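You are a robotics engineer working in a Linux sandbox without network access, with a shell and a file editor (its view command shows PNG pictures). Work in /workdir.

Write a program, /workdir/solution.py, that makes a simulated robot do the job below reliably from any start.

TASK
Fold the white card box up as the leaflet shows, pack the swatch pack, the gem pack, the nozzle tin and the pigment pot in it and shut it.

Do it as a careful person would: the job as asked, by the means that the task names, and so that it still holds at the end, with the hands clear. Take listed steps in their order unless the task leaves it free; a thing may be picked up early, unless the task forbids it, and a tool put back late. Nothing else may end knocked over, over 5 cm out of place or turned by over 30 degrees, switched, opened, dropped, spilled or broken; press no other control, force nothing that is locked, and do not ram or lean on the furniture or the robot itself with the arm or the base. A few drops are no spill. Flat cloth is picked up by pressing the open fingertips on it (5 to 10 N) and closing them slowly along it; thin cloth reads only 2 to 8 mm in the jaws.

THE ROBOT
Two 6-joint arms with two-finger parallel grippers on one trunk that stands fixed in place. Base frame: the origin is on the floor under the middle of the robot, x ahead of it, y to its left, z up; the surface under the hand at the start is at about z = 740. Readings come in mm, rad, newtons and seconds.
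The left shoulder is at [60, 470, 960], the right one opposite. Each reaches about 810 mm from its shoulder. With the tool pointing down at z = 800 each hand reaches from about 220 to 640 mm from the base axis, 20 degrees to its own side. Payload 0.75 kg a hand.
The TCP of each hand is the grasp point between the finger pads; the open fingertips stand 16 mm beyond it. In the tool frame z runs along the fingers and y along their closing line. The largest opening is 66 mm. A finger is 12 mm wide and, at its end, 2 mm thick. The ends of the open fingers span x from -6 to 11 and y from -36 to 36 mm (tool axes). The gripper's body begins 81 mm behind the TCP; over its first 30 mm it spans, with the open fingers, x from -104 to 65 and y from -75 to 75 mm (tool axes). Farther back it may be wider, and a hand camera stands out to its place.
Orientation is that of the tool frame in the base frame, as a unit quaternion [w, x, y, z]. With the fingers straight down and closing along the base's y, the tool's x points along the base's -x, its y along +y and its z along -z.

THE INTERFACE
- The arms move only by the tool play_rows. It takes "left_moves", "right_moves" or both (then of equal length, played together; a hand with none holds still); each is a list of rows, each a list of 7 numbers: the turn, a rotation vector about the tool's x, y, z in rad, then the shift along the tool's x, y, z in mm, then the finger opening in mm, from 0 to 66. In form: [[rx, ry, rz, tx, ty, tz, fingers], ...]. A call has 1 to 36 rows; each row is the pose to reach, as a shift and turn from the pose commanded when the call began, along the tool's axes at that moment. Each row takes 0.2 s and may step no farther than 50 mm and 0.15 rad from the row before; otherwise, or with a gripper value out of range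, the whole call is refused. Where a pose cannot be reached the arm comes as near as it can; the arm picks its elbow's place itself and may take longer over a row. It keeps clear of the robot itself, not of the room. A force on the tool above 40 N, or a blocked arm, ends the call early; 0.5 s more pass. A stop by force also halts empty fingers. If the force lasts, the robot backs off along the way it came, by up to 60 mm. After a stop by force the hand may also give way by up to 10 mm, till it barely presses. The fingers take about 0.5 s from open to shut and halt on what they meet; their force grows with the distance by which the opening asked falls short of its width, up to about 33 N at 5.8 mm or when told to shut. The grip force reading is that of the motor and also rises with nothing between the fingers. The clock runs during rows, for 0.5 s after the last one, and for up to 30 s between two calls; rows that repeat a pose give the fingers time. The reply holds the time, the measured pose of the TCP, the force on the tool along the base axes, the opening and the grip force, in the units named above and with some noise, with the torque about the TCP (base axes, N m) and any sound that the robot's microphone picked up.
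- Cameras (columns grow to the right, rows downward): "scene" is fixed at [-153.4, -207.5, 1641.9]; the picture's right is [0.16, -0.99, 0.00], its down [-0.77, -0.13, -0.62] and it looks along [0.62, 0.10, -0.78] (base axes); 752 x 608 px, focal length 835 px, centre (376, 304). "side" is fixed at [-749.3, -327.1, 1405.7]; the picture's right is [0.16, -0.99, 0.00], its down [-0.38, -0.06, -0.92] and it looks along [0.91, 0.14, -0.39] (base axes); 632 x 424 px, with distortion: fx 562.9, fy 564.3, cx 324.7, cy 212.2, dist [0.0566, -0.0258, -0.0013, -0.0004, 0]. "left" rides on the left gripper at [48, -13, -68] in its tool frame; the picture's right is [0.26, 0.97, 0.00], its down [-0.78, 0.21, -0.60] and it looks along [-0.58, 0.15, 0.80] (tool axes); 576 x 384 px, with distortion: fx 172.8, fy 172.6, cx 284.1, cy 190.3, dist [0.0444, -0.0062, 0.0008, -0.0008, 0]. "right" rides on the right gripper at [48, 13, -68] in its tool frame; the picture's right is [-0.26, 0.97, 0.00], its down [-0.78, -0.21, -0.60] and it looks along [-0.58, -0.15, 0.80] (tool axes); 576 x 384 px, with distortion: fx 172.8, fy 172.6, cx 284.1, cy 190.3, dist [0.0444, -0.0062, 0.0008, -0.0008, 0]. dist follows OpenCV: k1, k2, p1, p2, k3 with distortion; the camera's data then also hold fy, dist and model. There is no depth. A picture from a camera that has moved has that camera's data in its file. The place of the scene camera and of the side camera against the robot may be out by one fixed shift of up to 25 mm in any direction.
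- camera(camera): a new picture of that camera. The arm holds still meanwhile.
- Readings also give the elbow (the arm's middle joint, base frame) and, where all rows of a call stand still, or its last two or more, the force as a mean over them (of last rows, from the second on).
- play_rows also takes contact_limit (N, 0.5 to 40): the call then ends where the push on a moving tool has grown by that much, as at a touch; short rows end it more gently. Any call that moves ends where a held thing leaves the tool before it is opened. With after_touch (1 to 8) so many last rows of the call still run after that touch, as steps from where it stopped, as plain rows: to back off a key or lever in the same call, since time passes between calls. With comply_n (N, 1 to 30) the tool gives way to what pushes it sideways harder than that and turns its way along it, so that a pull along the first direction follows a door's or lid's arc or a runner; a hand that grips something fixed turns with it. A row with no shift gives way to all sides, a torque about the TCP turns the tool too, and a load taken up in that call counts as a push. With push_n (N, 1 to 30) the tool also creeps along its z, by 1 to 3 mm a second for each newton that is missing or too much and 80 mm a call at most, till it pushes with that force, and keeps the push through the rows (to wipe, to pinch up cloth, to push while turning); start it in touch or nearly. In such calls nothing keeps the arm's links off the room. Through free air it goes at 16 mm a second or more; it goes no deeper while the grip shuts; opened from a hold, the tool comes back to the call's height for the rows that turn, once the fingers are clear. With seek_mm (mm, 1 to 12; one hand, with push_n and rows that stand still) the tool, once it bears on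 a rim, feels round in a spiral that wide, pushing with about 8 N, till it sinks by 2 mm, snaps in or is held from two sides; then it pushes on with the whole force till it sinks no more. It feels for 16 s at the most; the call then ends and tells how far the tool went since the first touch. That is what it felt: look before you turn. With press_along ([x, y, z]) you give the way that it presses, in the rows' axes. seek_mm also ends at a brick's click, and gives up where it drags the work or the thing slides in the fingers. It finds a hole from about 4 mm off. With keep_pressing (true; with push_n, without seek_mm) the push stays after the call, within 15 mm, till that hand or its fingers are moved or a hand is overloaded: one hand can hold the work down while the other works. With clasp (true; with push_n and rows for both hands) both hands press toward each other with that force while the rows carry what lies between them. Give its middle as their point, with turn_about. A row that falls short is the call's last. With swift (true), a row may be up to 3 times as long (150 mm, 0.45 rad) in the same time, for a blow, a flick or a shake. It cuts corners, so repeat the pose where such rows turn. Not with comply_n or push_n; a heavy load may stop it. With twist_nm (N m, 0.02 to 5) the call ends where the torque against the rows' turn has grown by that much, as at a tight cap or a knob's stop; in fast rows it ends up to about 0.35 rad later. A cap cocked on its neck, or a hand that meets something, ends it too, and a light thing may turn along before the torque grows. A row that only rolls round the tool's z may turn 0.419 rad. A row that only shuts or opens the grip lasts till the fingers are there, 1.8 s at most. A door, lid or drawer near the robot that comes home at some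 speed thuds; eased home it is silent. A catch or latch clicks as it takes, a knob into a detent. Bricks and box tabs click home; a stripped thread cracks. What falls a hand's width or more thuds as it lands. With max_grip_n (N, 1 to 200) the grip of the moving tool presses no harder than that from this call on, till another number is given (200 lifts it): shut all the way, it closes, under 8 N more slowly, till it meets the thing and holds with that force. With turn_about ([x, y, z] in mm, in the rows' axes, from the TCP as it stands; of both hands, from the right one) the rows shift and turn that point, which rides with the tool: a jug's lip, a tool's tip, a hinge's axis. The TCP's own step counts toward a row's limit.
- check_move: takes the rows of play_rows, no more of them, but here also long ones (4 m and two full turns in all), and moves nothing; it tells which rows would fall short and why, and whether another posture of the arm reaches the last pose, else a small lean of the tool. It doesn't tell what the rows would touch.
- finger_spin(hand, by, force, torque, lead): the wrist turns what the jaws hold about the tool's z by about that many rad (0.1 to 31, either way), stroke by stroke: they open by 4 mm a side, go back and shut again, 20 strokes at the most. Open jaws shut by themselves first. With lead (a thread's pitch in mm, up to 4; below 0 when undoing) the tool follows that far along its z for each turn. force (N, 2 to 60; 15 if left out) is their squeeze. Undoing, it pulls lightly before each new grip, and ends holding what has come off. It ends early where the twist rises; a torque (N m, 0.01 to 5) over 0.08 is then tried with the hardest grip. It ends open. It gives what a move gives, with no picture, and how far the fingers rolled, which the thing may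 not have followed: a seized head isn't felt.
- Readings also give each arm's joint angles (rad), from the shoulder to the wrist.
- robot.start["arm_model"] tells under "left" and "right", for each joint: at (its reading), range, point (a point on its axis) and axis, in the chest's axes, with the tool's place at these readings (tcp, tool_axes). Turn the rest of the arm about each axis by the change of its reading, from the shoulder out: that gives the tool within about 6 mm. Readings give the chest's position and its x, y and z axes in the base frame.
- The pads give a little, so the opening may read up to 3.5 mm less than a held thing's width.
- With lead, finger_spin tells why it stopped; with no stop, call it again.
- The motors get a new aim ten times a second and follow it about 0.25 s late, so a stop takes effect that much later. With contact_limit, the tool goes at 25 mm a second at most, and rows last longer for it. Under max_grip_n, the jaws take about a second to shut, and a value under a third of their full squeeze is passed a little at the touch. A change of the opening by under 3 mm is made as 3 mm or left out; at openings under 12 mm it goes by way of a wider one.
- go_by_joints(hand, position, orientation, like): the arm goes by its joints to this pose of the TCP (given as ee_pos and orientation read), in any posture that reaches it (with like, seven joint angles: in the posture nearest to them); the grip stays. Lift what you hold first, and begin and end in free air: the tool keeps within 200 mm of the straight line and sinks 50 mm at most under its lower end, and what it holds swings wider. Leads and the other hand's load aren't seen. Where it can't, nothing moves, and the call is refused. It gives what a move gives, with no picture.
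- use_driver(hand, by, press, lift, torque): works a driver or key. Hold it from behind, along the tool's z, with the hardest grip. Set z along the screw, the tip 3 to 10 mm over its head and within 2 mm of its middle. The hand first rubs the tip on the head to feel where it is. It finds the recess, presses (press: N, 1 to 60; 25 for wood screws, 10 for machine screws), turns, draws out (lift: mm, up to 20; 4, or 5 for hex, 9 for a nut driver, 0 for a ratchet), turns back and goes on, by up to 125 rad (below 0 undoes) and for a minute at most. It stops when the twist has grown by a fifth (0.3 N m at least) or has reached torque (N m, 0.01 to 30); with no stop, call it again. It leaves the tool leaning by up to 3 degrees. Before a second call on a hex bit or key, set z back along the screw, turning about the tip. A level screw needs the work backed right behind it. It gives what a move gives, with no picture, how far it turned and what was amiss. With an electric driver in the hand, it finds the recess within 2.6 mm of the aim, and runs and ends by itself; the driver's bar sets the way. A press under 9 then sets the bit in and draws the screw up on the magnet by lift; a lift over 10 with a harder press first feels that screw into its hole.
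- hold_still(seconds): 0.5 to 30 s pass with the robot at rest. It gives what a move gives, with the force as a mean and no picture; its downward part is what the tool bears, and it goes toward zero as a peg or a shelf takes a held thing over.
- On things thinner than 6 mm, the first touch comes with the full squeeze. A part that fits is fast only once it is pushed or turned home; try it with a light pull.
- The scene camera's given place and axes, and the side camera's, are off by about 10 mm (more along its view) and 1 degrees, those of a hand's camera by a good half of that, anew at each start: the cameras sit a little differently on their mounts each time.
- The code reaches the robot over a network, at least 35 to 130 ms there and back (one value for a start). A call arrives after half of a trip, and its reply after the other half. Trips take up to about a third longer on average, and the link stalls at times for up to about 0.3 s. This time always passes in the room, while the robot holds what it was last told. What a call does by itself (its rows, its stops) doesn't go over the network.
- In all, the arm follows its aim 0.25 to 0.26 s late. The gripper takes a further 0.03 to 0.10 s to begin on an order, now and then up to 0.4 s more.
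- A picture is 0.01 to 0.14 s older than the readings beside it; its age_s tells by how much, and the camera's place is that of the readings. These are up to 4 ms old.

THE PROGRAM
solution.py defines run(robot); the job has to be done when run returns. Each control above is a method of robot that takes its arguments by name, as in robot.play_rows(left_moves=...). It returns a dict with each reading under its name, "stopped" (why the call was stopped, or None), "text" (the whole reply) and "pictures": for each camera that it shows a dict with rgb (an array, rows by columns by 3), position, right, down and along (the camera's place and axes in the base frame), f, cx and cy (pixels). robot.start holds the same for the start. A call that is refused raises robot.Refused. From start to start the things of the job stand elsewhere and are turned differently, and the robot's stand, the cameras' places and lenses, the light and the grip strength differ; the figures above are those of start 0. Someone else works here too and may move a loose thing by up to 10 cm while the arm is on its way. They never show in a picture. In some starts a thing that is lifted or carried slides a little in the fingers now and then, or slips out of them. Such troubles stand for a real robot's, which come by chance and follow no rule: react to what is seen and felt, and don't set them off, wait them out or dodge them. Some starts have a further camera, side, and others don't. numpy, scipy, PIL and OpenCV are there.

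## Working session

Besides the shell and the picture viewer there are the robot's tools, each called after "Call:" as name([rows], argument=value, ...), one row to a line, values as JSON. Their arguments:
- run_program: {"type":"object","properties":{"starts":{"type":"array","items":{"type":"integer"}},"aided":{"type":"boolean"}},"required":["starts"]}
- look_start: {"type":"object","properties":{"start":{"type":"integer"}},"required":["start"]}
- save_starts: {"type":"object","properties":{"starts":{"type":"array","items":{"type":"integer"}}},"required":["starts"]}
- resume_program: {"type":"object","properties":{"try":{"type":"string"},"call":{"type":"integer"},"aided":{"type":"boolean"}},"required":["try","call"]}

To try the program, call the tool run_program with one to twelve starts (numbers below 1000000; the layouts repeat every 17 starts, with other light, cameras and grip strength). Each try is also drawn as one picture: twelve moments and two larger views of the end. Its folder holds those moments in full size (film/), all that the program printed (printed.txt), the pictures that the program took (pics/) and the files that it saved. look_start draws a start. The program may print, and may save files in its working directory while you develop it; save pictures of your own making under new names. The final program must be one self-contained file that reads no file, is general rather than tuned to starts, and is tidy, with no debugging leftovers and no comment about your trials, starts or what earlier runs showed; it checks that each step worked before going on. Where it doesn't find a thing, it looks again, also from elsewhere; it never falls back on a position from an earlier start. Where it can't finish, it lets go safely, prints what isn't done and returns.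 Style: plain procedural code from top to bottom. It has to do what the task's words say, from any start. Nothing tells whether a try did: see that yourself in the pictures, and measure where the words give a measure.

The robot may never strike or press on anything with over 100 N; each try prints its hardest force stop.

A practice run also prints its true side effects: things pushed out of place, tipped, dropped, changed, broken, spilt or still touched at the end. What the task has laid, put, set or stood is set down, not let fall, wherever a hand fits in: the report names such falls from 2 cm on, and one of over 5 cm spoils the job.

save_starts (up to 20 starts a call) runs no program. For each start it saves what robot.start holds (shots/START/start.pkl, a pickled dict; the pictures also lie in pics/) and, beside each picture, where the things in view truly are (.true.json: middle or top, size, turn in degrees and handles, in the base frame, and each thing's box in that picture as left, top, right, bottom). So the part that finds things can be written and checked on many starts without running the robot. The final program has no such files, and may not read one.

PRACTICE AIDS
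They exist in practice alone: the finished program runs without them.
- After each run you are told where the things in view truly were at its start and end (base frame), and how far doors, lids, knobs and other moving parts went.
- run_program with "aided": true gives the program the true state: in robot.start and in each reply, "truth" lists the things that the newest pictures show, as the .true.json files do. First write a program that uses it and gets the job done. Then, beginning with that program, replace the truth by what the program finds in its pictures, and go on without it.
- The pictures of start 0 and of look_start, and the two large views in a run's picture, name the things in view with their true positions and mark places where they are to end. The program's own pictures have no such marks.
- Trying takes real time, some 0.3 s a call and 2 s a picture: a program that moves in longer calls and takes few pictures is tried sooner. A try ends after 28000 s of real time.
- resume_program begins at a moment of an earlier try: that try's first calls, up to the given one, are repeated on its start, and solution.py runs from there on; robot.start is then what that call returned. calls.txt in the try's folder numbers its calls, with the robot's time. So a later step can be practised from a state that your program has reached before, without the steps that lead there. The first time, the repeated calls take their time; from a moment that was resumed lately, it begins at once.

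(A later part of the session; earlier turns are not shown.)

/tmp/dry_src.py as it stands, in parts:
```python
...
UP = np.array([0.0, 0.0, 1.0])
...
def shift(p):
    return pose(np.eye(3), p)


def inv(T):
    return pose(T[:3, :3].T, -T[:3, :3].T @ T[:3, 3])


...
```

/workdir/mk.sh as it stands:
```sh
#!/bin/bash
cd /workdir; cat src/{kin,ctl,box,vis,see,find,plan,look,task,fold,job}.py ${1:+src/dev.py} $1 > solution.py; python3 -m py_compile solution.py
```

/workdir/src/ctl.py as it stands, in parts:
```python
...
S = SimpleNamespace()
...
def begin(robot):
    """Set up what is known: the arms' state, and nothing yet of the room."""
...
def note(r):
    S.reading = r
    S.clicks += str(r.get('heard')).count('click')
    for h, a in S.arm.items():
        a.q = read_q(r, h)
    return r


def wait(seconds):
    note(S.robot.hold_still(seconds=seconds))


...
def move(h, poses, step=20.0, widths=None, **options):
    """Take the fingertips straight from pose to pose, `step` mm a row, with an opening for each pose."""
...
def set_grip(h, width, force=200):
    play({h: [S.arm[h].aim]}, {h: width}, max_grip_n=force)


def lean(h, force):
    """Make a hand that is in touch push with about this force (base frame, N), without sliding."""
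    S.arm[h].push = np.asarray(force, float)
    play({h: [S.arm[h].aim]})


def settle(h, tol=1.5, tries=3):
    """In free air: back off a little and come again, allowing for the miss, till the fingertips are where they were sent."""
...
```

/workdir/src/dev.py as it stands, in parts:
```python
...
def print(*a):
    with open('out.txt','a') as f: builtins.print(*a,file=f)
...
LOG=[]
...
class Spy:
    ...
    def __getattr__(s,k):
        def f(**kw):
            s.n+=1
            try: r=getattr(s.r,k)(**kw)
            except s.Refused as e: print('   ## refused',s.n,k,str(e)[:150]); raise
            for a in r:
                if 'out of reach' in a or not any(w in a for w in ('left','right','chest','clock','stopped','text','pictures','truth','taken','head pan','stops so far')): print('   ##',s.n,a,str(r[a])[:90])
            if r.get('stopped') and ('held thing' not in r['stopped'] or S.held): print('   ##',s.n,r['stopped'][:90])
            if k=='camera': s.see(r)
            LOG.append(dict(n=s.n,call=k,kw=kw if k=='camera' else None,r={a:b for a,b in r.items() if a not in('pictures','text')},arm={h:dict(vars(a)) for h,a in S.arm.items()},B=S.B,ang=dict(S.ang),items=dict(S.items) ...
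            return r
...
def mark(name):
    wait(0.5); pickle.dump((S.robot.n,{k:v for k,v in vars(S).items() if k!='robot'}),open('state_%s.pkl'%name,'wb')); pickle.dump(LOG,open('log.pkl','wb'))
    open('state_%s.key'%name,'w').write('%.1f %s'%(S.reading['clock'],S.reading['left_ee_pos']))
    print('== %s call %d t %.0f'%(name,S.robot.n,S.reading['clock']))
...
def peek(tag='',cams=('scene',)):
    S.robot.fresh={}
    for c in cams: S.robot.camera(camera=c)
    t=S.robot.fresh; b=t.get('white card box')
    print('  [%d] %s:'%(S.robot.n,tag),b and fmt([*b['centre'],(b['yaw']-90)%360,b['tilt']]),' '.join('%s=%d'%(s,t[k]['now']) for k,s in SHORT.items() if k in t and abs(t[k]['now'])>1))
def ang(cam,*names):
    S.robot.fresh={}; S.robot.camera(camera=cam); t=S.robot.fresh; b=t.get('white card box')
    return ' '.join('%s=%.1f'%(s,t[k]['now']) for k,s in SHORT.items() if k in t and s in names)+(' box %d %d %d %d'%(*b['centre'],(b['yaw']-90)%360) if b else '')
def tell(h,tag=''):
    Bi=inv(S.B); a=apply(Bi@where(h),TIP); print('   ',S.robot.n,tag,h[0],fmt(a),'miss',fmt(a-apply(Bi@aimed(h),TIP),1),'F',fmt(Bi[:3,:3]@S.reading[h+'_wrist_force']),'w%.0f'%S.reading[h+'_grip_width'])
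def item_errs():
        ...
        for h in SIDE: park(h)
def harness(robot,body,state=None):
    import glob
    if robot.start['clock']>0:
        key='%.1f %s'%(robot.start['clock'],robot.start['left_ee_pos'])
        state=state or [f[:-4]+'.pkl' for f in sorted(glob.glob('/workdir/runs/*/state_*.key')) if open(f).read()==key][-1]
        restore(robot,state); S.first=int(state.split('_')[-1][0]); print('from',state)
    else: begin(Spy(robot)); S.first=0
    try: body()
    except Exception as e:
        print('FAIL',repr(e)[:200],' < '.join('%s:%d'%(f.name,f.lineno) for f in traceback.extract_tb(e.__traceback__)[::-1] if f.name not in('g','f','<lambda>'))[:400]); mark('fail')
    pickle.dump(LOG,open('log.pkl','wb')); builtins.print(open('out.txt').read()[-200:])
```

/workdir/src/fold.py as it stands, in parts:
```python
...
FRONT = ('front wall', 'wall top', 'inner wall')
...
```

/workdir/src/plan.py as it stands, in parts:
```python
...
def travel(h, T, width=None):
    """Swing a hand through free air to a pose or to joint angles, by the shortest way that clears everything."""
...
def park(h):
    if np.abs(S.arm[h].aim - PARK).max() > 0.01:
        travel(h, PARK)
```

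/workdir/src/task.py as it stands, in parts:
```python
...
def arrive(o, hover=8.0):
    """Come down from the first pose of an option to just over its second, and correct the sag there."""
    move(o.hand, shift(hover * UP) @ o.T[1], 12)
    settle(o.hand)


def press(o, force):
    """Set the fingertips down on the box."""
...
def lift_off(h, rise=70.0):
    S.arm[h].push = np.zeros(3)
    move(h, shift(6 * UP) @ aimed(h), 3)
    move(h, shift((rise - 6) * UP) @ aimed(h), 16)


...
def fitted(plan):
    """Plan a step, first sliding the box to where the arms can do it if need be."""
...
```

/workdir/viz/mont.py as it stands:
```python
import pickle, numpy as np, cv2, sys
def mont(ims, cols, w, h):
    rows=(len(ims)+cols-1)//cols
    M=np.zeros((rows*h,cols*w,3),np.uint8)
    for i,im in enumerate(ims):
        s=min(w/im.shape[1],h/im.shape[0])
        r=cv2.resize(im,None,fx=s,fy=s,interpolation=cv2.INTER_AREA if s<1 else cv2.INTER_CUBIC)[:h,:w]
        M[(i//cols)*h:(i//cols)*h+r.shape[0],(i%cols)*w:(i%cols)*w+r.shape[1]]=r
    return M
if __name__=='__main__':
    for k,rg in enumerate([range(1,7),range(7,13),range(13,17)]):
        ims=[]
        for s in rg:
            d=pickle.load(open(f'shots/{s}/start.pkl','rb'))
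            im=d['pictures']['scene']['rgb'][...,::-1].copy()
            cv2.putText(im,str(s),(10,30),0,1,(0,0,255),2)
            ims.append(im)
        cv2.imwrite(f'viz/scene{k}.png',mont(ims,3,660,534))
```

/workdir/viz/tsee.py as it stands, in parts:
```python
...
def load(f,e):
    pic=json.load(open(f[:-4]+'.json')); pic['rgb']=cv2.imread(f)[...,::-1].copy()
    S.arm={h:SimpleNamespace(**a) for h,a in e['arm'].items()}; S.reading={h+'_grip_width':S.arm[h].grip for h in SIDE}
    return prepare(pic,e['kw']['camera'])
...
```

```bash
cd /workdir && cat src/see.py src/vis.py | head -240
```

```text
# ---------------------------------------------------------------- seeing the box

HINGES = list(PANELS)[1:]
FLAT = dict.fromkeys(PANELS, 0.0)


def box_pose(x):
    return pose(rz(x[2]), [x[0], x[1], x[3]])


def place_of(B):
    return np.array([B[0, 3], B[1, 3], np.arctan2(B[1, 0], B[0, 0]), B[2, 3]])


def edges_seen(pic, C, F, names, reach):
    """Where the picture shows the edges of these panels: their panel, own point, pixel, normal, offset and whether each was found."""
    which = np.concatenate([np.full(len(PANELS[n].edge), list(PANELS).index(n)) for n in names])
    own = np.concatenate([PANELS[n].edge for n in names])
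    X = np.concatenate([apply(F[n], PANELS[n].edge) for n in names])
    T = np.concatenate([PANELS[n].tangent @ F[n][:3, :3].T for n in names])
    eye, at = C[:3, 3], project(pic, C, X)
    k = np.flatnonzero(((X - eye) @ C[:3, 2] > 15) & (pixels(pic['open'], at) > 0.9) & (np.linalg.norm(np.cross(T, unit(X - eye)), axis=1) > 0.4))
    aside = unit(np.cross(T[k], X[k] - eye)) * np.linalg.norm(X[k] - eye, axis=1, keepdims=True) / pic['f']
    white = shows_white(eye, np.concatenate([X[k] + f * aside for f in (-1, -0.2, 0.2, 1)]), F).reshape(4, -1)
    step = (white[0] == white[1]) & (white[1] != white[2]) & (white[2] == white[3])
    k, aside = k[step], (aside * np.where(white[0], 1, -1)[:, None])[step]
    n = unit(project(pic, C, X[k] + 0.5 * T[k]) - at[k])[:, ::-1] * [-1, 1]
    n *= np.sign(((project(pic, C, X[k] + aside) - at[k]) * n).sum(1, keepdims=True))
    v, warm, free = [profiles(pic[plane], at[k], n, reach) for plane in ('white', 'warm', 'open')]
    drop = v[:, 6:-10] - v[:, 10:-6]
    allowed = (drop > 0.2 * v[:, 6:-10] + 3) & (warm[:, 4:-12] < 0.09) & (warm[:, 11:-5] > warm[:, 4:-12] + 0.015) & (free[:, 8:-8] > 0.9)
    off, size = best_step(drop, allowed, reach)
    return SimpleNamespace(which=which[k], own=own[k], at=at[k] + off[:, None] * n, n=n, off=off, found=size > 0)


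def misses(pic, C, F, e):
    T = np.array(list(F.values()))[e.which[e.found]]
    X = (T[:, :3, :3] @ e.own[e.found, :, None])[..., 0] + T[:, :3, 3]
    return ((project(pic, C, X) - e.at[e.found]) * e.n[e.found]).sum(1)


def support(pics, B, angles, names, reach=3):
    """How much the pictures speak for the edges of these panels."""
    seen = [edges_seen(pic, camera_pose(pic), frames(B, angles), names, reach) for pic in pics]
    return sum((e.found * np.exp(-2 * (e.off / reach) ** 2) - 0.3).sum() for e in seen)


def fit_box(pics, B, angles, names, reaches):
    """The base's pose and the creases' angles from the edges of the panels named, with the share of them that agrees."""
    free = [n for n in HINGES if angles[n] != 0 and n not in S.fast]
    x = x0 = np.r_[place_of(B)[:3], [angles[n] for n in free]]
    views = [(pic, camera_pose(pic)) for pic in pics]

    def shape(y):
        return box_pose(np.r_[y[:3], B[2, 3]]), {**angles, **dict(zip(free, y[3:]))}

    def miss(y):
        F = frames(*shape(y))
        return np.concatenate([misses(pic, C, F, e) for (pic, C), e in zip(views, seen)])
    for reach in reaches:
        seen = [edges_seen(pic, C, frames(*shape(x)), names, reach) for pic, C in views]
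        x, H, r = solve(miss, x, x0, [8, 8, 0.06] + [4.0] * len(free), max(reach / 5, 0.6), 2)
    agree = np.bincount(np.concatenate([e.which[e.found] for e in seen])[np.abs(r) < 1.3], minlength=len(PANELS))
    count = np.bincount(np.concatenate([e.which for e in seen]), minlength=len(PANELS))
    return SimpleNamespace(B=shape(x)[0], angles=shape(x)[1], agree=dict(zip(PANELS, agree)), count=dict(zip(PANELS, count)),
                           share=agree.sum() / (count.sum() + 10), sd=np.sqrt(np.diag(np.linalg.inv(H))))


def see_box(pics, B, angles, ranges):
    """Fit the box, where each crease in `ranges` may stand anywhere between two angles."""
    fit = fit_box(pics, B, angles, [n for n in PANELS if n not in family(ranges)], (14, 9, 5, 3))
    angles = fit.angles
    for name in [n for n in HINGES if n in ranges or (angles[n] != 0 and n not in S.fast)]:
        tries = np.arange(*ranges.get(name, (angles[name] - 15, angles[name] + 16)), 3.0) + 1e-3
        names = [n for n in family([name]) if n == name or n not in family(set(ranges) - {name})]
        scores = [support(pics, fit.B, {**angles, name: a}, names) - abs(a - angles[name]) / (15 if name in ranges else 4) for a in tries]
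        angles[name] = tries[np.argmax(scores)]
    return fit_box(pics, fit.B, angles, list(PANELS), (4, 3, 2))


def fit_flat(pic, C0):
    """The camera's pose in the frame of the flat blank, its information and the count of edge points that agree."""
    F, x = frames(np.eye(4), FLAT), np.zeros(6)
    for reach in (24, 18, 12, 8, 5, 3, 2):
        e = edges_seen(pic, C0 @ dpose(x), F, list(PANELS), reach)
        x, H, r = solve(lambda y: misses(pic, C0 @ dpose(y), F, e), x, np.zeros(6), [0.08] * 3 + [25] * 3, max(reach / 6, 0.4))
    return SimpleNamespace(hand=pic['cam'], q=pic['q'].get(pic['cam']), C=C0 @ dpose(x), H=H, agree=(np.abs(r) < 0.8).sum(), count=len(e.at))


def see_flat(pic, B):
    """fit_flat from several first guesses."""
    fits = []
    for w in ([0, 0], [0.07, 0], [-0.07, 0], [0, 0.07], [0, -0.07]):
        fits.append(fit_flat(pic, inv(B) @ camera_pose(pic) @ dpose(w + [0, 0, 0, 0])))
        if fits[-1].agree > max(0.8 * fits[-1].count, 100):
            break
    return max(fits, key=lambda f: f.agree)


def calibrate():
    """Joint offsets, camera mounts and the blank's poses that explain all views of the flat blank."""
    count = len(S.places)
    x0 = np.concatenate([np.r_[np.zeros(6), S.mounts[h][0]] for h in SIDE] + [[740.0]] + [p[:3] for p in S.places])
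    x = np.concatenate([np.r_[S.arm[h].off, dlog(inv(MOUNT[h]) @ S.arm[h].mount)] for h in SIDE] + [[S.places[0][3]]] + [p[:3] for p in S.places])
    W = np.diag(np.concatenate([[0.015, 0.006, 0.006, 0.05, 0.05, 0.06] + [1.0] * 6] * 2 + [[1.0]] + [[200.0, 200.0, 1.0]] * count) ** -2.0)
    for k, h in enumerate(SIDE):
        W[12 * k + 6:12 * k + 12, 12 * k + 6:12 * k + 12] = np.linalg.inv(np.linalg.inv(S.mounts[h][1]) + np.diag([0.002] * 3 + [0.3] * 3) ** 2)
    whiten = [np.linalg.inv(np.linalg.cholesky(0.3 * np.linalg.inv(v.H) + np.diag([0.002] * 3 + [0.5] * 3) ** 2)) for v in S.views]

    def miss(y):
        out = []
        for v, L in zip(S.views, whiten):
            k, j = 12 * list(SIDE).index(v.hand), 25 + 3 * v.place
            C = inv(box_pose(np.r_[y[j:j + 3], y[24]])) @ fk(v.hand, v.q + y[k:k + 6]) @ MOUNT[v.hand] @ dpose(y[k + 6:k + 12])
            out.append(L @ dlog(inv(v.C) @ C))
        return np.concatenate(out) / 4
    for scale in (4.0, 1.0, 0.5):
        x, _, r = solve(miss, x, x0, W * (0.125 / scale) ** 2, scale, 2)
    for k, h in enumerate(SIDE):
        S.arm[h].off, S.arm[h].mount = x[12 * k:12 * k + 6], MOUNT[h] @ dpose(x[12 * k + 6:12 * k + 12])
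    S.places = [np.r_[x[25 + 3 * j:28 + 3 * j], x[24]] for j in range(count)]
    S.B = box_pose(S.places[-1])
    return np.sqrt((4 * r.reshape(-1, 6)) ** 2).mean(1)


# ---------------------------------------------------------------- pictures

MOUNT = {'left': dpose([-0.5445, -0.4184, 1.2635, 47.6, -12.7, -67.75]), 'right': dpose([-0.4484, -0.5823, 1.7581, 47.6, 12.7, -67.75])}
MOUNT_SD = np.array([0.008, 0.008, 0.008, 4.0, 4.0, 8.0])
FINGER_EDGES = np.array([[15.94, 15.58, -19.42], [8.54, 0.27, 16.44], [-1.37, -0.1, 15.52], [-18.88, 4.57, -34.95]])


def project(pic, C, X):
    c = (np.asarray(X, float) - C[:3, 3]) @ C[:3, :3]
    z = np.maximum(c[..., 2], 1e-3)
    x, y = c[..., 0] / z, c[..., 1] / z
    if pic.get('dist') is not None:
        k1, k2, p1, p2, k3 = pic['dist']
        r2 = np.minimum(x * x + y * y, 6)
        g = 1 + r2 * (k1 + r2 * (k2 + r2 * k3))
        x, y = x * g + 2 * p1 * x * y + p2 * (r2 + 2 * x * x), y * g + p1 * (r2 + 2 * y * y) + 2 * p2 * x * y
    return np.stack([pic['f'] * x + pic['cx'], pic.get('fy', pic['f']) * y + pic['cy']], -1)


def given_pose(pic):
    u, _, v = np.linalg.svd(np.array([pic['right'], pic['down'], pic['along']]).T)
    return pose(u @ v, pic['position'])


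def take(cam):
    return prepare(dict(S.robot.camera(camera=cam)['pictures'][cam]), cam)


def prepare(pic, cam):
    """Add to a picture the planes that tell card from wood and from the dark robot, and the arms' state."""
    a = cv2.GaussianBlur(pic['rgb'].astype(np.float32), (0, 0), 0.6)
    dark = cv2.morphologyEx((a.max(2) < 90).astype(np.uint8), cv2.MORPH_OPEN, np.ones((7, 7)))
    pic.update(cam=cam, white=a[..., 2] - 0.6 * a[..., 0], open=1.0 - cv2.dilate(dark, np.ones((7, 7))), colour=a, warm=(a[..., 0] - a[..., 2]) / (a.sum(2) + 15), light=a.max(2),
               q={h: S.arm[h].q for h in SIDE}, width={h: S.reading[h + '_grip_width'] for h in SIDE})
    return pic


def camera_pose(pic):
    h = pic['cam']
    return fk(h, pic['q'][h] + S.arm[h].off) @ S.arm[h].mount if h in SIDE else given_pose(pic)


def pixels(plane, x):
    return map_coordinates(plane, [x[..., 1] - 0.5, x[..., 0] - 0.5], order=1, cval=np.nan)


def profiles(plane, x, n, reach):
    return pixels(plane, x[:, None] + np.arange(-reach - 4, reach + 4.01, 0.5)[:, None] * n[:, None])


def best_step(step, allowed, reach):
    """For each profile, the offset of the strongest allowed step (to a fraction of a pixel) and its size."""
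    step = np.nan_to_num(step)
    s = np.arange(-reach, reach + 0.01, 0.5)
    score = np.where(allowed, step, 0) * np.exp(-0.5 * (s / reach) ** 2)
    k, i = np.clip(score.argmax(1), 1, len(s) - 2), np.arange(len(step))
    a, b, c = step[i, k - 1], step[i, k], step[i, k + 1]
    return s[k] + 0.5 * np.clip(0.5 * (a - c) / (a - 2 * b + c - 1e-6), -1, 1), score[i, k]


def solve(miss, x, x0, sd, scale, rounds=3):
    """Robust least squares of the misses with a prior; gives x, its information and the misses."""
    W = np.diag(np.asarray(sd, float) ** -2.0) if np.ndim(sd) == 1 else sd
    for _ in range(rounds):
        r = miss(x)
        J = np.stack([(miss(x + d) - r) / 1e-4 for d in 1e-4 * np.eye(len(x))], 1)
        w = 1 / (1 + (r / scale) ** 2) / (2 * scale) ** 2
        H = J.T @ (J * w[:, None]) + W
        x = x - np.linalg.solve(H, J.T @ (w * r) + W @ (x - x0))
    return x, H, miss(x)


def finger_points(width):
    P, T = [], []
    parts = [np.linspace(0, 0.95, 14), np.linspace(0.3, 0.7, 3), np.linspace(0.05, 1, 16)][:1 if width < 25 else 3]
    for s in (1, -1):
        for a, b, fractions in zip(FINGER_EDGES, FINGER_EDGES[1:], parts):
            P += [(a + (b - a) * f + [0, width / 2, 0]) * [1, s, 1] for f in fractions]
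            T += [unit(b - a) * [s, 1, s]] * len(fractions)
    return np.array(P), np.array(T)


def fit_mount(h, pics):
    """Where a hand's camera truly sits, from the outline of the hand's own fingers."""
    x = np.zeros(6)
    for reach in (35, 25, 15, 8, 4, 2):
        found = []
        for pic in pics:
            P, T = finger_points(pic['width'][h])
            at = project(pic, MOUNT[h] @ dpose(x), P)
            n = unit(project(pic, MOUNT[h] @ dpose(x), P + 0.3 * T) - at)[:, ::-1] * [-1, 1]
            v = profiles(pic['light'], at, n, reach)
            off, size = best_step(v[:, 10:-6] - v[:, 6:-10], (v[:, :-16] < 85) & (v[:, 16:] > 1.8 * v[:, :-16] + 15), reach)
            ok = size > 8
            found.append((pic, P[ok], (at + off[:, None] * n)[ok], n[ok]))
        x, H, r = solve(lambda y: np.concatenate([((project(p, MOUNT[h] @ dpose(y), P) - e) * n).sum(1) for p, P, e, n in found]),
                        x, np.zeros(6), MOUNT_SD, max(reach / 5, 0.4))
    if (np.abs(r) < 0.6).sum() < 20 * len(pics):
        raise Trouble('the %s camera does not show its fingers' % h)
    return x, H
```

```bash
cd /workdir && python3 - <<'E'
import re
s=open('src/dev.py').read()
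old=s[s.index('def harness'):]
new='''def find_moment(robot):
    """the run and call that a resumed try starts from"""
    import glob
    for d in sorted(glob.glob('/workdir/runs/*/log.pkl'))[::-1][:60]:
        try: L=pickle.load(open(d,'rb'))
        except Exception: continue
        for i,e in list(enumerate(L))[::-1]:
            if isinstance(e,dict) and 'all' in e and abs(e['r'].get('clock',-1)-robot.start['clock'])<1e-6 and e['r'].get('left_ee_pos')==robot.start.get('left_ee_pos'): return d,L,i
def harness(robot,body,src=None):
    import glob
    if robot.start['clock']>0:
        d='/workdir/runs/%s/log.pkl'%src[0]; L=pickle.load(open(d,'rb')); i=[e['n'] for e in L].index(src[1])
        states=[(pickle.load(open(f,'rb')),f) for f in glob.glob(d[:-7]+'state_[0-9].pkl')]
        (n,st),f=max([s for s in states if s[0][0]<=src[1]],key=lambda s:s[0][0])
        vars(S).update(st); S.first=int(f[-5]); S.robot=Spy(robot,src[1])
        if n<src[1]:
            e,nx=L[i],L[min(i+1,len(L)-1)]
            assert e['call'] in('camera','hold_still')
            S.arm={h:SimpleNamespace(**a) for h,a in e['arm'].items()}
            S.B,S.ang,S.items,S.fast=nx['B'],dict(nx['ang']),dict(nx['items']),set(nx['fast']); S.packed=set(nx.get('packed',S.packed))
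            note(next(x['r'] for x in L[i::-1] if 'left_ee_pos' in x['r']))
        pickle.dump((src[1],{k:v for k,v in vars(S).items() if k!='robot'}),open('state_%d.pkl'%S.first,'wb'))
        print('from',src,'step',S.first+1)
    else: begin(Spy(robot)); S.first=0
    try: body()
    except Exception as e:
        print('FAIL',repr(e)[:200],' < '.join('%s:%d'%(f.name,f.lineno) for f in traceback.extract_tb(e.__traceback__)[::-1] if f.name not in('g','f','<lambda>'))[:400]); mark('fail')
    pickle.dump(LOG,open('log.pkl','wb')); builtins.print(open('out.txt').read()[-200:])
'''
new=new[new.index('def harness'):]
s=s.replace(old,new).replace("fast=set(S.fast),by","fast=set(S.fast),packed=set(S.packed),by")
open('src/dev.py','w').write(s)
E
cat > src/expB.py <<'E'
def body():
    roll, holder, push = fitted(plan_lock)
    h, g = roll.hand, push.hand
    print(h, 'tool axes', (inv(S.B)@roll.T[-1])[:3].round(2))
    def t(n): tell(h,n+' '+ang(h,'S+','S-','F+','F-','fw','top','in')); S.robot.camera(camera='side'); S.robot.camera(camera=g)
    peek('start')
    park(h)
    press(holder, 21)
    travel(h, roll.T[0], 30)
    move(h, roll.T[1], 15)
    settle(h)
    for k in range(2,11):
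        if k==5: S.arm[h].push = -6 * UP
        move(h, roll.T[k], 4, roll.width[k]); t(str(k))
def run(robot): harness(robot,body,('054_start8',376))
E
./mk.sh src/expB.py; sed -n 370,380p runs/054_start8/calls.txt | cut -c1-100
```

```text
370 784.1 s hold_still
371 784.9 s play_rows
372 786.4 s play_rows
373 787.6 s play_rows
374 789.2 s play_rows
375 792.4 s play_rows
376 792.5 s camera
377 796.9 s play_rows
378 797.0 s camera
379 798.8 s play_rows
380 800.1 s play_rows
```

Call:
resume_program(try="054_start8", call=376, aided=true)

```text
start 8: the program ran to its end; ended at 823 s after 46 calls; force stops 0; side effects: kit box is still touched; kit box roll is still touched; kit box inner is still touched; picture: runs/055_start8/film.png
truly, at the start (base frame, mm): white card box middle [451.0, -26.0, 741.0], turned -178.0 degrees; swatch pack middle [340.0, 253.0, 750.0], turned -175.0 degrees; white card box inside top [451.0, -28.0, 743.0], turned -178.0 degrees; gem pack middle [545.0, 210.0, 750.0], turned -103.0 degrees; nozzle tin middle [527.0, 305.0, 750.0], turned 120.0 degrees; pigment pot middle [620.0, 288.0, 751.0], turned -149.0 degrees; white card box right side middle [338.0, -31.0, 741.0], turned to -0.0 degrees (shut 90.0, open 0.0); white card box right back ear middle [343.0, -133.0, 741.0], turned to 0.0 degrees (shut 90.0, open 0.0); white card box right front ear middle [334.0, 72.0, 741.0], turned to -0.0 degrees (shut 90.0, open 0.0); white card box back wall middle [456.0, -129.0, 741.0], turned to -0.0 degrees (shut 90.0, open 0.0); white card box front wall middle [447.0, 77.0, 741.0], turned to -0.0 degrees (shut 90.0, open 0.0); white card box wall top middle [446.0, 107.0, 741.0], turned to -0.0 degrees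 (shut 90.0, open 0.0); white card box inner wall middle [445.0, 137.0, 741.0], turned to -0.0 degrees (shut 90.0, open 0.0); white card box right lid wing middle [358.0, -234.0, 741.0], turned to 0.0 degrees (shut 90.0, open 0.0); white card box left side middle [564.0, -21.0, 741.0], turned to -0.0 degrees (shut 90.0, open 0.0); white card box lid middle [460.0, -227.0, 741.0], turned to 0.0 degrees (shut 90.0, open 0.0)
truly, at the end (base frame, mm): white card box middle [419.0, -5.0, 741.0], turned 178.0 degrees; swatch pack middle [340.0, 253.0, 750.0], turned -175.0 degrees; white card box inside top [419.0, -6.0, 743.0], turned 178.0 degrees; gem pack middle [428.0, 403.0, 750.0], turned 170.0 degrees; nozzle tin middle [527.0, 305.0, 750.0], turned 120.0 degrees; pigment pot middle [620.0, 288.0, 751.0], turned -149.0 degrees; white card box wall top middle [422.0, 66.0, 797.0], turned to 49.5 degrees (shut 90.0, open 0.0); white card box right back ear middle [354.0, -79.0, 772.0], turned to 82.9 degrees (shut 90.0, open 0.0); white card box inner wall middle [420.0, 38.0, 798.0], turned to 39.4 degrees (shut 90.0, open 0.0); white card box left front ear middle [485.0, 54.0, 771.0], turned to 114.3 degrees (shut 90.0, open 0.0); white card box right side middle [329.0, -1.0, 768.0], turned to 82.5 degrees (shut 90.0, open 0.0); white card box front wall middle [422.0, 71.0, 768.0], turned to 93.0 degrees (shut 90.0, open 0.0); white card box back wall middle [414.0, -108.0, 741.0], turned to 0.0 degrees (shut 90.0, open 0.0); white card box left side middle [509.0, -8.0, 768.0], turned to 82.6 degrees (shut 90.0, open 0.0); white card box right front ear middle [357.0, 57.0, 771.0], turned to 118.8 degrees (shut 90.0, open 0.0); white card box left back ear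 middle [476.0, -79.0, 772.0], turned to 92.8 degrees (shut 90.0, open 0.0)
truly, parts that move: white card box right side turns from 90 (shut) to 0 (open) degrees: -0 at the start, -0 to 138.9 on the way, 82.5 at the end; white card box right back ear turns from 90 (shut) to 0 (open) degrees: 0 at the start, -8.7 to 146.3 on the way, 82.9 at the end; white card box right front ear turns from 90 (shut) to 0 (open) degrees: -0 at the start, -8.7 to 151.4 on the way, 118.8 at the end; white card box back wall turns from 90 (shut) to 0 (open) degrees: -0 at the start, -0 to 0.1 on the way, 0 at the end; white card box front wall turns from 90 (shut) to 0 (open) degrees: -0 at the start, -0.1 to 94 on the way, 93 at the end; white card box wall top turns from 90 (shut) to 0 (open) degrees: -0 at the start, -0.2 to 49.5 on the way, 49.5 at the end; white card box inner wall turns from 90 (shut) to 0 (open) degrees: -0 at the start, -0 to 40.5 on the way, 39.4 at the end; white card box right lid wing turns from 90 (shut) to 0 (open) degrees: 0 at the start, 0 to 0 on the way, 0 at the end
x 419 -5 741 88 l 60,-35,60 miss -10.4,-4.8,37.2 F 12,16,27 w24
    420 10 S+=82.4 S-=82.6 F+=118.8 F-=114.2 fw=93.0 top=49.2 in=39.8 box 419 -5 741 88 l 58,-35,59 miss -15.0,-4.7,42.7 F -6,-1,29 w20
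```

```bash
cd /workdir && cat runs/055_start8/out.txt; ls runs/055_start8/pics | tr '\n' ' '; cat viz/show.py
```

```text
from ('054_start8', 376) step 5
left tool axes [[  0.    1.    0.   72.6]
 [  1.    0.    0.2 -36.4]
 [  0.2   0.   -1.   31.5]]
  [377] start: 418,-4,742,88,0 S+=82 S-=79 F+=86 F-=92 B+=82 B-=92 fw=43 top=1 in=19
    388 2 S+=82.0 S-=79.6 F+=86.0 F-=92.8 fw=62.0 top=2.0 in=20.4 box 418 -3 741 88 l 135,-31,66 miss 2.3,-1.3,-0.3 F 4,5,2 w60
    392 3 S+=81.7 S-=79.6 F+=88.8 F-=92.8 fw=86.1 top=2.5 in=20.4 box 418 -4 741 88 l 99,-32,65 miss 2.9,-1.6,-1.1 F 4,5,2 w60
    396 4 S+=81.0 S-=79.3 F+=118.8 F-=110.7 fw=93.6 top=11.2 in=31.7 box 418 -4 741 88 l 78,-33,60 miss 5.7,-2.9,-2.6 F 8,7,3 w48
    400 5 S+=80.7 S-=79.3 F+=118.8 F-=111.9 fw=93.7 top=26.6 in=40.4 box 418 -4 741 88 l 71,-33,59 miss 2.9,-3.2,1.4 F 6,6,6 w42
    404 6 S+=80.5 S-=79.6 F+=118.9 F-=112.0 fw=93.9 top=41.0 in=40.5 box 418 -4 741 88 l 68,-33,57 miss 0.9,-3.4,5.9 F 7,9,11 w39
    408 7 S+=80.2 S-=80.4 F+=119.7 F-=113.1 fw=94.0 top=43.3 in=40.5 box 418 -4 741 88 l 67,-34,58 miss 1.2,-3.9,16.6 F 15,14,20 w38
    412 8 S+=80.7 S-=81.3 F+=118.6 F-=113.9 fw=93.7 top=46.5 in=38.8 box 419 -5 741 88 l 64,-35,59 miss -2.9,-4.9,27.9 F 18,18,26 w33
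    416 9 S+=81.7 S-=82.0 F+=118.9 F-=114.2 fw=93.3 top=48.2 in=39.0 box 419 -5 741 88 l 60,-35,60 miss -10.4,-4.8,37.2 F 12,16,27 w24
    420 10 S+=82.4 S-=82.6 F+=118.8 F-=114.2 fw=93.0 top=49.2 in=39.8 box 419 -5 741 88 l 58,-35,59 miss -15.0,-4.7,42.7 F -6,-1,29 w20
427_right.json 427_right.png 428_scene.json 428_scene.png 430_right.json 430_right.png 439_left.json 439_left.png 440_side.json 440_side.png 441_right.json 441_right.png 443_left.json 443_left.png 444_side.json 444_side.png 445_right.json 445_right.png 447_left.json 447_left.png 448_side.json 448_side.png 449_right.json 449_right.png 451_left.json 451_left.png 452_side.json 452_side.png 453_right.json 453_right.png 455_left.json 455_left.png 456_side.json 456_side.png 457_right.json 457_right.png 459_left.json 459_left.png 460_side.json 460_side.png 461_right.json 461_right.png 463_left.json 463_left.png 464_side.json 464_side.png 465_right.json 465_right.png 467_left.json 467_left.png 468_side.json 468_side.png 469_right.json 469_right.png 471_left.json 471_left.png 472_side.json 472_side.png 473_right.json 473_right.png import sys,glob,cv2; sys.path.insert(0,'/workdir/viz')
from mont import mont
run=sorted(glob.glob('/workdir/runs/*'+sys.argv[1]+'*'))[-1] if sys.argv[1]!='last' else sorted(glob.glob('/workdir/runs/*'))[-1]
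cols=int(sys.argv[2]); w=int(sys.argv[3]); ims=[]
for a in sys.argv[4:]:
    a,_,crop=a.partition('@'); fs=sorted(glob.glob(run+'/pics/*'+a.split(':')[0]+'*.png'))
    if ':' in a: fs=eval('fs[%s]'%a.split(':',1)[1]); fs=[fs] if isinstance(fs,str) else fs
    for f in fs:
        im=cv2.imread(f)
        if crop: x0,y0,x1,y1=map(int,crop.split(',')); im=im[y0:y1,x0:x1]
        im=(255*(im/255.)**0.8).astype('uint8'); s=w/im.shape[1]; im=cv2.resize(im,None,fx=s,fy=s,interpolation=cv2.INTER_CUBIC if s>1 else cv2.INTER_AREA)
        cv2.putText(im,f.split('/')[-1][:-4],(4,16),0,.55,(0,0,255),2); ims.append(im)
cv2.imwrite('/workdir/viz/a.png',mont(ims,cols,w,min(i.shape[0] for i in ims)))
```

```bash
cd /workdir && python3 viz/show.py 055_start8 3 480 441_right 445_right 449_right 453_right 457_right 461_right 447_left 451_left 455_left
```

```text
(no output)
```

View /workdir/viz/a.png

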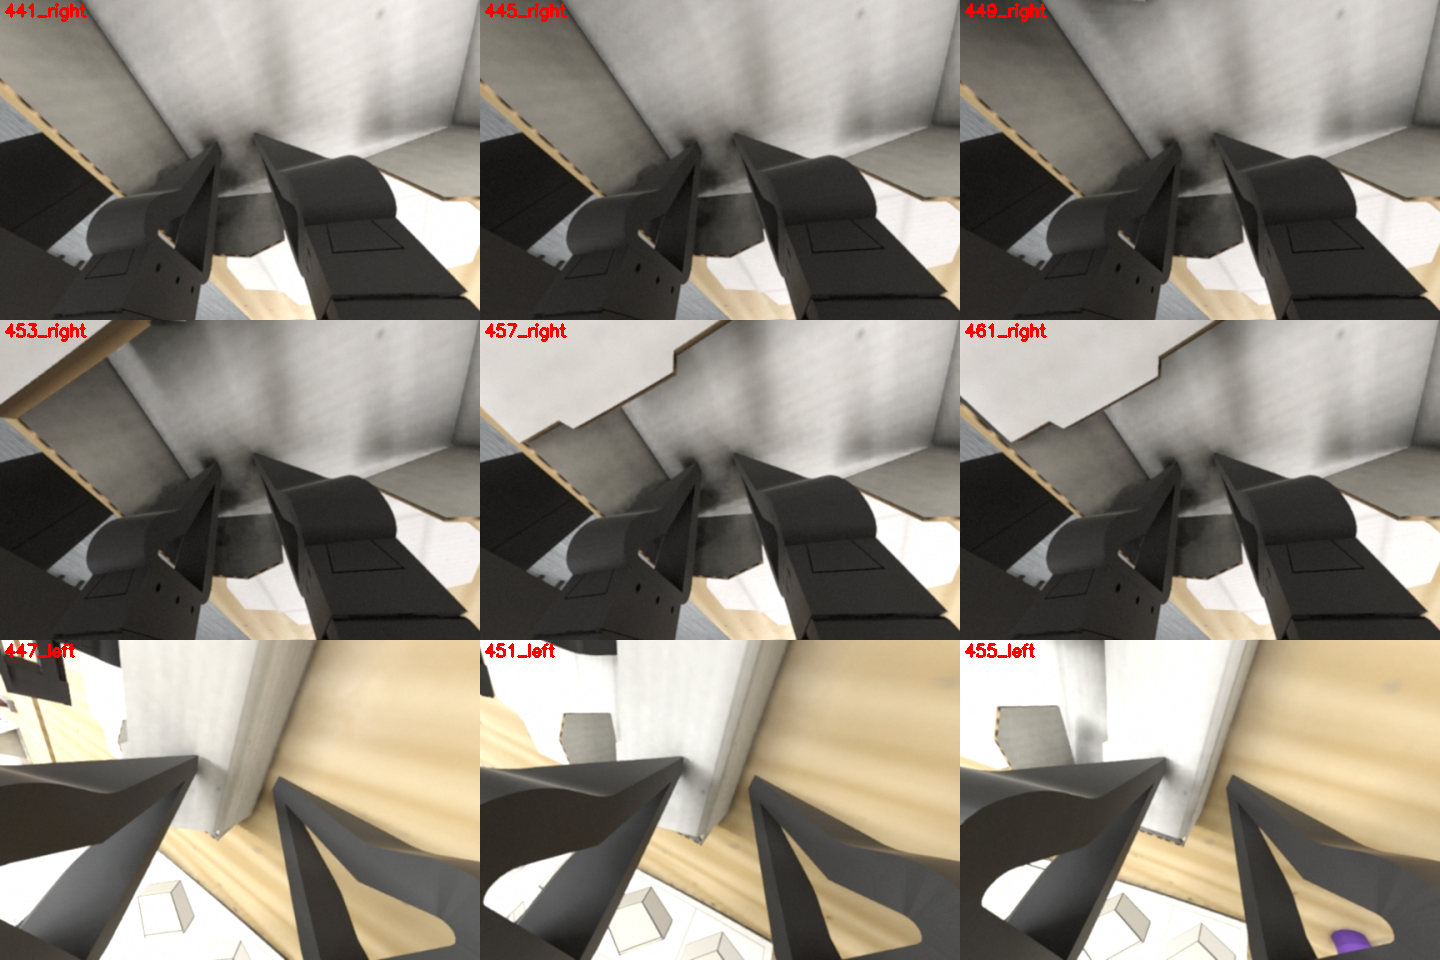

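```bash
cd /workdir
cat > src/expB.py <<'E'
ROLL = [(85, 130, 25, 30), (85, 70, 25, 30), (45, 86, 28, 50), (8, 100, 32, 60), (-16, 101, 36, 60), (-30, 88, 36, 60), (-35, 72, 32, 56), (-33, 59, 24, 48),
        (-30, 49, 14, 40), (-29, 40, 8, 37), (-26, 30, 4, 32), (-18, 20, 0, 23), (-11, 14, 0, 14)]
def body():
    roll, holder, push = fitted(plan_lock)
    h, g = roll.hand, push.hand
    def t(n): tell(h,n+' '+ang(h,'S+','S-','F+','F-','fw','top','in').split(' box')[0])
    park(h)
    press(holder, 21)
    travel(h, roll.T[0], 30)
    move(h, roll.T[1], 15)
    settle(h)
    for k in range(2,len(ROLL)):
        if k==7: S.arm[h].push = -6 * UP
        move(h, roll.T[k], 4, roll.width[k]); t(str(k))
    set_grip(h, 0); wait(3); t('pinch')
def run(robot): harness(robot,body,('054_start8',376))
E
./mk.sh src/expB.py
```

```text
(no output)
```

Call:
resume_program(try="054_start8", call=376, aided=true)

```text
start 8: the program ran to its end; ended at 828 s after 33 calls; force stops 0; side effects: kit box is still touched; kit box front is still touched; kit box inner is still touched; picture: runs/056_start8/film.png
truly, at the start (base frame, mm): white card box middle [451.0, -26.0, 741.0], turned -178.0 degrees; swatch pack middle [340.0, 253.0, 750.0], turned -175.0 degrees; white card box inside top [451.0, -28.0, 743.0], turned -178.0 degrees; gem pack middle [545.0, 210.0, 750.0], turned -103.0 degrees; nozzle tin middle [527.0, 305.0, 750.0], turned 120.0 degrees; pigment pot middle [620.0, 288.0, 751.0], turned -149.0 degrees; white card box right side middle [338.0, -31.0, 741.0], turned to -0.0 degrees (shut 90.0, open 0.0); white card box right back ear middle [343.0, -133.0, 741.0], turned to 0.0 degrees (shut 90.0, open 0.0); white card box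 right front ear middle [334.0, 72.0, 741.0], turned to -0.0 degrees (shut 90.0, open 0.0); white card box back wall middle [456.0, -129.0, 741.0], turned to -0.0 degrees (shut 90.0, open 0.0); white card box front wall middle [447.0, 77.0, 741.0], turned to -0.0 degrees (shut 90.0, open 0.0); white card box wall top middle [446.0, 107.0, 741.0], turned to -0.0 degrees (shut 90.0, open 0.0); white card box inner wall middle [445.0, 137.0, 741.0], turned to -0.0 degrees (shut 90.0, open 0.0); white card box right lid wing middle [358.0, -234.0, 741.0], turned to 0.0 degrees (shut 90.0, open 0.0); white card box left side middle [564.0, -21.0, 741.0], turned to -0.0 degrees (shut 90.0, open 0.0); white card box lid middle [460.0, -227.0, 741.0], turned to 0.0 degrees (shut 90.0, open 0.0)
truly, at the end (base frame, mm): white card box middle [418.0, -3.0, 741.0], turned 178.0 degrees; swatch pack middle [340.0, 253.0, 750.0], turned -175.0 degrees; white card box inside top [418.0, -5.0, 743.0], turned 178.0 degrees; gem pack middle [428.0, 403.0, 750.0], turned 170.0 degrees; nozzle tin middle [527.0, 305.0, 750.0], turned 120.0 degrees; pigment pot middle [620.0, 288.0, 751.0], turned -149.0 degrees; white card box left front ear middle [480.0, 68.0, 770.0], turned to 89.9 degrees (shut 90.0, open 0.0); white card box wall top middle [421.0, 71.0, 798.0], turned to 27.0 degrees (shut 90.0, open 0.0); white card box right back ear middle [357.0, -78.0, 770.0], turned to 82.9 degrees (shut 90.0, open 0.0); white card box inner wall middle [420.0, 58.0, 777.0], turned to 125.6 degrees (shut 90.0, open 0.0); white card box front wall middle [421.0, 73.0, 768.0], turned to 90.4 degrees (shut 90.0, open 0.0); white card box right side middle [330.0, 0.0, 768.0], turned to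 86.4 degrees (shut 90.0, open 0.0); white card box back wall middle [415.0, -107.0, 741.0], turned to 0.0 degrees (shut 90.0, open 0.0); white card box left side middle [506.0, -6.0, 768.0], turned to 86.4 degrees (shut 90.0, open 0.0); white card box right front ear middle [362.0, 72.0, 770.0], turned to 89.9 degrees (shut 90.0, open 0.0); white card box left back ear middle [475.0, -77.0, 770.0], turned to 92.8 degrees (shut 90.0, open 0.0)
truly, parts that move: white card box right side turns from 90 (shut) to 0 (open) degrees: -0 at the start, -0 to 86.4 on the way, 86.4 at the end; white card box right back ear turns from 90 (shut) to 0 (open) degrees: 0 at the start, 0 to 82.9 on the way, 82.9 at the end; white card box right front ear turns from 90 (shut) to 0 (open) degrees: -0 at the start, -0 to 95.8 on the way, 89.9 at the end; white card box back wall turns from 90 (shut) to 0 (open) degrees: -0 at the start, -0 to -0 on the way, 0 at the end; white card box front wall turns from 90 (shut) to 0 (open) degrees: -0 at the start, -0 to 91.2 on the way, 90.4 at the end; white card box wall top turns from 90 (shut) to 0 (open) degrees: -0 at the start, -0 to 27 on the way, 27 at the end; white card box inner wall turns from 90 (shut) to 0 (open) degrees: -0 at the start, -0 to 125.6 on the way, 125.6 at the end; white card box right lid wing turns from 90 (shut) to 0 (open) degrees: 0 at the start, 0 to 0 on the way, 0 at the end
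F-=89.6 fw=89.7 top=17.3 in=116.6 l 63,-34,40 miss -9.5,-3.8,24.0 F -8,-5,13 w26
    409 pinch S+=86.4 S-=86.4 F+=89.9 F-=89.9 fw=90.4 top=27.0 in=125.6 l 67,-34,39 miss -5.3,-4.0,23.1 F -3,-1,12 w16
```

```bash
cd /workdir && cat $(ls -d runs/* | tail -1)/out.txt
```

```text
from ('054_start8', 376) step 5
    386 2 S+=82.0 S-=79.6 F+=86.0 F-=92.8 fw=55.4 top=1.9 in=20.4 l 145,-32,79 miss 0.9,-1.5,2.1 F 3,5,1 w50
    388 3 S+=81.8 S-=79.6 F+=86.6 F-=92.8 fw=75.2 top=2.9 in=21.5 l 112,-32,86 miss 1.6,-1.4,-0.2 F 4,6,2 w59
    390 4 S+=81.7 S-=79.6 F+=88.9 F-=92.8 fw=86.5 top=4.3 in=23.8 l 86,-34,87 miss 0.7,-3.8,1.7 F 3,2,1 w59
    392 5 S+=81.7 S-=79.6 F+=91.0 F-=92.8 fw=90.6 top=8.7 in=31.9 l 72,-33,77 miss 0.4,-3.4,4.7 F 4,4,4 w59
    394 6 S+=81.7 S-=79.6 F+=93.1 F-=92.8 fw=90.8 top=13.5 in=45.4 l 64,-34,67 miss -2.1,-4.1,7.7 F 4,5,4 w57
    396 7 S+=81.7 S-=79.6 F+=89.2 F-=92.8 fw=87.7 top=14.1 in=78.0 l 66,-33,53 miss 0.3,-3.4,2.0 F 4,6,5 w48
    398 8 S+=81.7 S-=80.3 F+=89.3 F-=96.9 fw=88.5 top=12.2 in=87.0 l 63,-33,53 miss -2.8,-3.3,7.0 F 4,5,8 w41
    400 9 S+=81.6 S-=81.7 F+=92.1 F-=99.5 fw=90.7 top=10.8 in=91.2 l 60,-34,53 miss -6.3,-3.7,13.2 F 2,3,10 w37
    402 10 S+=81.6 S-=82.7 F+=95.7 F-=99.1 fw=91.1 top=8.8 in=96.8 l 58,-34,52 miss -8.2,-3.6,20.5 F 5,8,17 w34
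    404 11 S+=83.2 S-=83.7 F+=89.6 F-=89.7 fw=89.7 top=14.8 in=114.7 l 62,-34,42 miss -7.9,-3.8,20.0 F -1,-1,18 w28
    406 12 S+=84.0 S-=84.2 F+=89.6 F-=89.6 fw=89.7 top=17.3 in=116.6 l 63,-34,40 miss -9.5,-3.8,24.0 F -8,-5,13 w26
    409 pinch S+=86.4 S-=86.4 F+=89.9 F-=89.9 fw=90.4 top=27.0 in=125.6 l 67,-34,39 miss -5.3,-4.0,23.1 F -3,-1,12 w16
```

```bash
cd /workdir && python3 - <<'E'
s=open('src/expB.py').read()
s=s.replace("; t(str(k))","; k>8 and t(str(k))")
s=s.replace("def run(robot)","""    lean(h, -17 * UP); t('lean17'); wait(2); t('wait')
    lean(h, -7 * UP); t('lean7')
    S.ang.update(zip(FRONT, (90, 58, 121)))
    lift_off(g)
    travel(g, push.T[0], 0)
    arrive(push); mark('over')
    move(g, shift(-UP) @ push.T[1], 2.5); tell(g)
    for force, pinch in ((24, 10), (29, 6)):
        lean(g, -force * UP); t('press')
        set_grip(h, 0, pinch)
        wait(2); t('eased'); tell(g)
    lift_off(g)
    lean(h, 0 * UP)
    set_grip(h, 30)
    lift_off(h); t('off')
def run(robot)""")
open('src/expB.py','w').write(s)
E
sed -i "s/'w%.0f'%S.reading\[h+'_grip_width'\])/'w%.0f f%.0f'%(S.reading[h+'_grip_width'],S.reading[h+'_finger_force']))/; s/builtins.print(open('out.txt').read()\[-200:\])/builtins.print(open('out.txt').read()[-60:])/" src/dev.py; ./mk.sh src/expB.py
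```

```text
(no output)
```

Call:
resume_program(try="054_start8", call=376, aided=true)

```text
start 8: the program ran to its end; ended at 866 s after 57 calls; force stops 0; side effects: none; picture: runs/057_start8/film.png
truly, at the start (base frame, mm): white card box middle [451.0, -26.0, 741.0], turned -178.0 degrees; swatch pack middle [340.0, 253.0, 750.0], turned -175.0 degrees; white card box inside top [451.0, -28.0, 743.0], turned -178.0 degrees; gem pack middle [545.0, 210.0, 750.0], turned -103.0 degrees; nozzle tin middle [527.0, 305.0, 750.0], turned 120.0 degrees; pigment pot middle [620.0, 288.0, 751.0], turned -149.0 degrees; white card box right side middle [338.0, -31.0, 741.0], turned to -0.0 degrees (shut 90.0, open 0.0); white card box right back ear middle [343.0, -133.0, 741.0], turned to 0.0 degrees (shut 90.0, open 0.0); white card box right front ear middle [334.0, 72.0, 741.0], turned to -0.0 degrees (shut 90.0, open 0.0); white card box back wall middle [456.0, -129.0, 741.0], turned to -0.0 degrees (shut 90.0, open 0.0); white card box front wall middle [447.0, 77.0, 741.0], turned to -0.0 degrees (shut 90.0, open 0.0); white card box wall top middle [446.0, 107.0, 741.0], turned to -0.0 degrees (shut 90.0, open 0.0); white card box inner wall middle [445.0, 137.0, 741.0], turned to -0.0 degrees (shut 90.0, open 0.0); white card box right lid wing middle [358.0, -234.0, 741.0], turned to 0.0 degrees (shut 90.0, open 0.0); white card box left side middle [564.0, -21.0, 741.0], turned to -0.0 degrees (shut 90.0, open 0.0); white card box lid middle [460.0, -227.0, 741.0], turned to 0.0 degrees (shut 90.0, open 0.0)
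truly, at the end (base frame, mm): white card box middle [420.0, -3.0, 742.0], turned 178.0 degrees; swatch pack middle [340.0, 253.0, 750.0], turned -175.0 degrees; white card box inside top [420.0, -5.0, 743.0], turned 178.0 degrees; gem pack middle [428.0, 403.0, 750.0], turned 170.0 degrees; nozzle tin middle [527.0, 305.0, 750.0], turned 120.0 degrees; pigment pot middle [620.0, 288.0, 751.0], turned -149.0 degrees; white card box wall top middle [423.0, 70.0, 795.0], turned to 87.9 degrees (shut 90.0, open 0.0); white card box left front ear middle [481.0, 68.0, 768.0], turned to 89.6 degrees (shut 90.0, open 0.0); white card box inner wall middle [423.0, 67.0, 769.0], turned to 91.3 degrees (shut 90.0, open 0.0); white card box front wall middle [423.0, 74.0, 768.0], turned to 89.5 degrees (shut 90.0, open 0.0); white card box left side middle [507.0, -6.0, 768.0], turned to 89.2 degrees (shut 90.0, open 0.0); white card box right front ear middle [366.0, 72.0, 768.0], turned to 89.6 degrees (shut 90.0, open 0.0); white card box right side middle [334.0, 0.0, 768.0], turned to 89.2 degrees (shut 90.0, open 0.0); white card box left back ear middle [475.0, -77.0, 768.0], turned to 92.8 degrees (shut 90.0, open 0.0); white card box right back ear middle [360.0, -78.0, 768.0], turned to 82.9 degrees (shut 90.0, open 0.0); white card box back wall middle [417.0, -106.0, 742.0], turned to 0.0 degrees (shut 90.0, open 0.0)
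truly, parts that move: white card box right side turns from 90 (shut) to 0 (open) degrees: -0 at the start, -0 to 89.2 on the way, 89.2 at the end; white card box right back ear turns from 90 (shut) to 0 (open) degrees: 0 at the start, 0 to 82.9 on the way, 82.9 at the end; white card box right front ear turns from 90 (shut) to 0 (open) degrees: -0 at the start, -0 to 99.2 on the way, 89.6 at the end; white card box back wall turns from 90 (shut) to 0 (open) degrees: -0 at the start, -0.2 to -0 on the way, 0 at the end; white card box front wall turns from 90 (shut) to 0 (open) degrees: -0 at the start, -0 to 91.6 on the way, 89.5 at the end; white card box wall top turns from 90 (shut) to 0 (open) degrees: -0 at the start, -0 to 89.5 on the way, 87.9 at the end; white card box inner wall turns from 90 (shut) to 0 (open) degrees: -0 at the start, -0 to 124.1 on the way, 91.3 at the end; white card box right lid wing turns from 90 (shut) to 0 (open) degrees: 0 at the start, 0 to 0 on the way, 0 at the end
87.9 in=91.3 l 75,-34,87 miss 2.4,-4.2,1.1 F -1,1,-3 w30 f0
```

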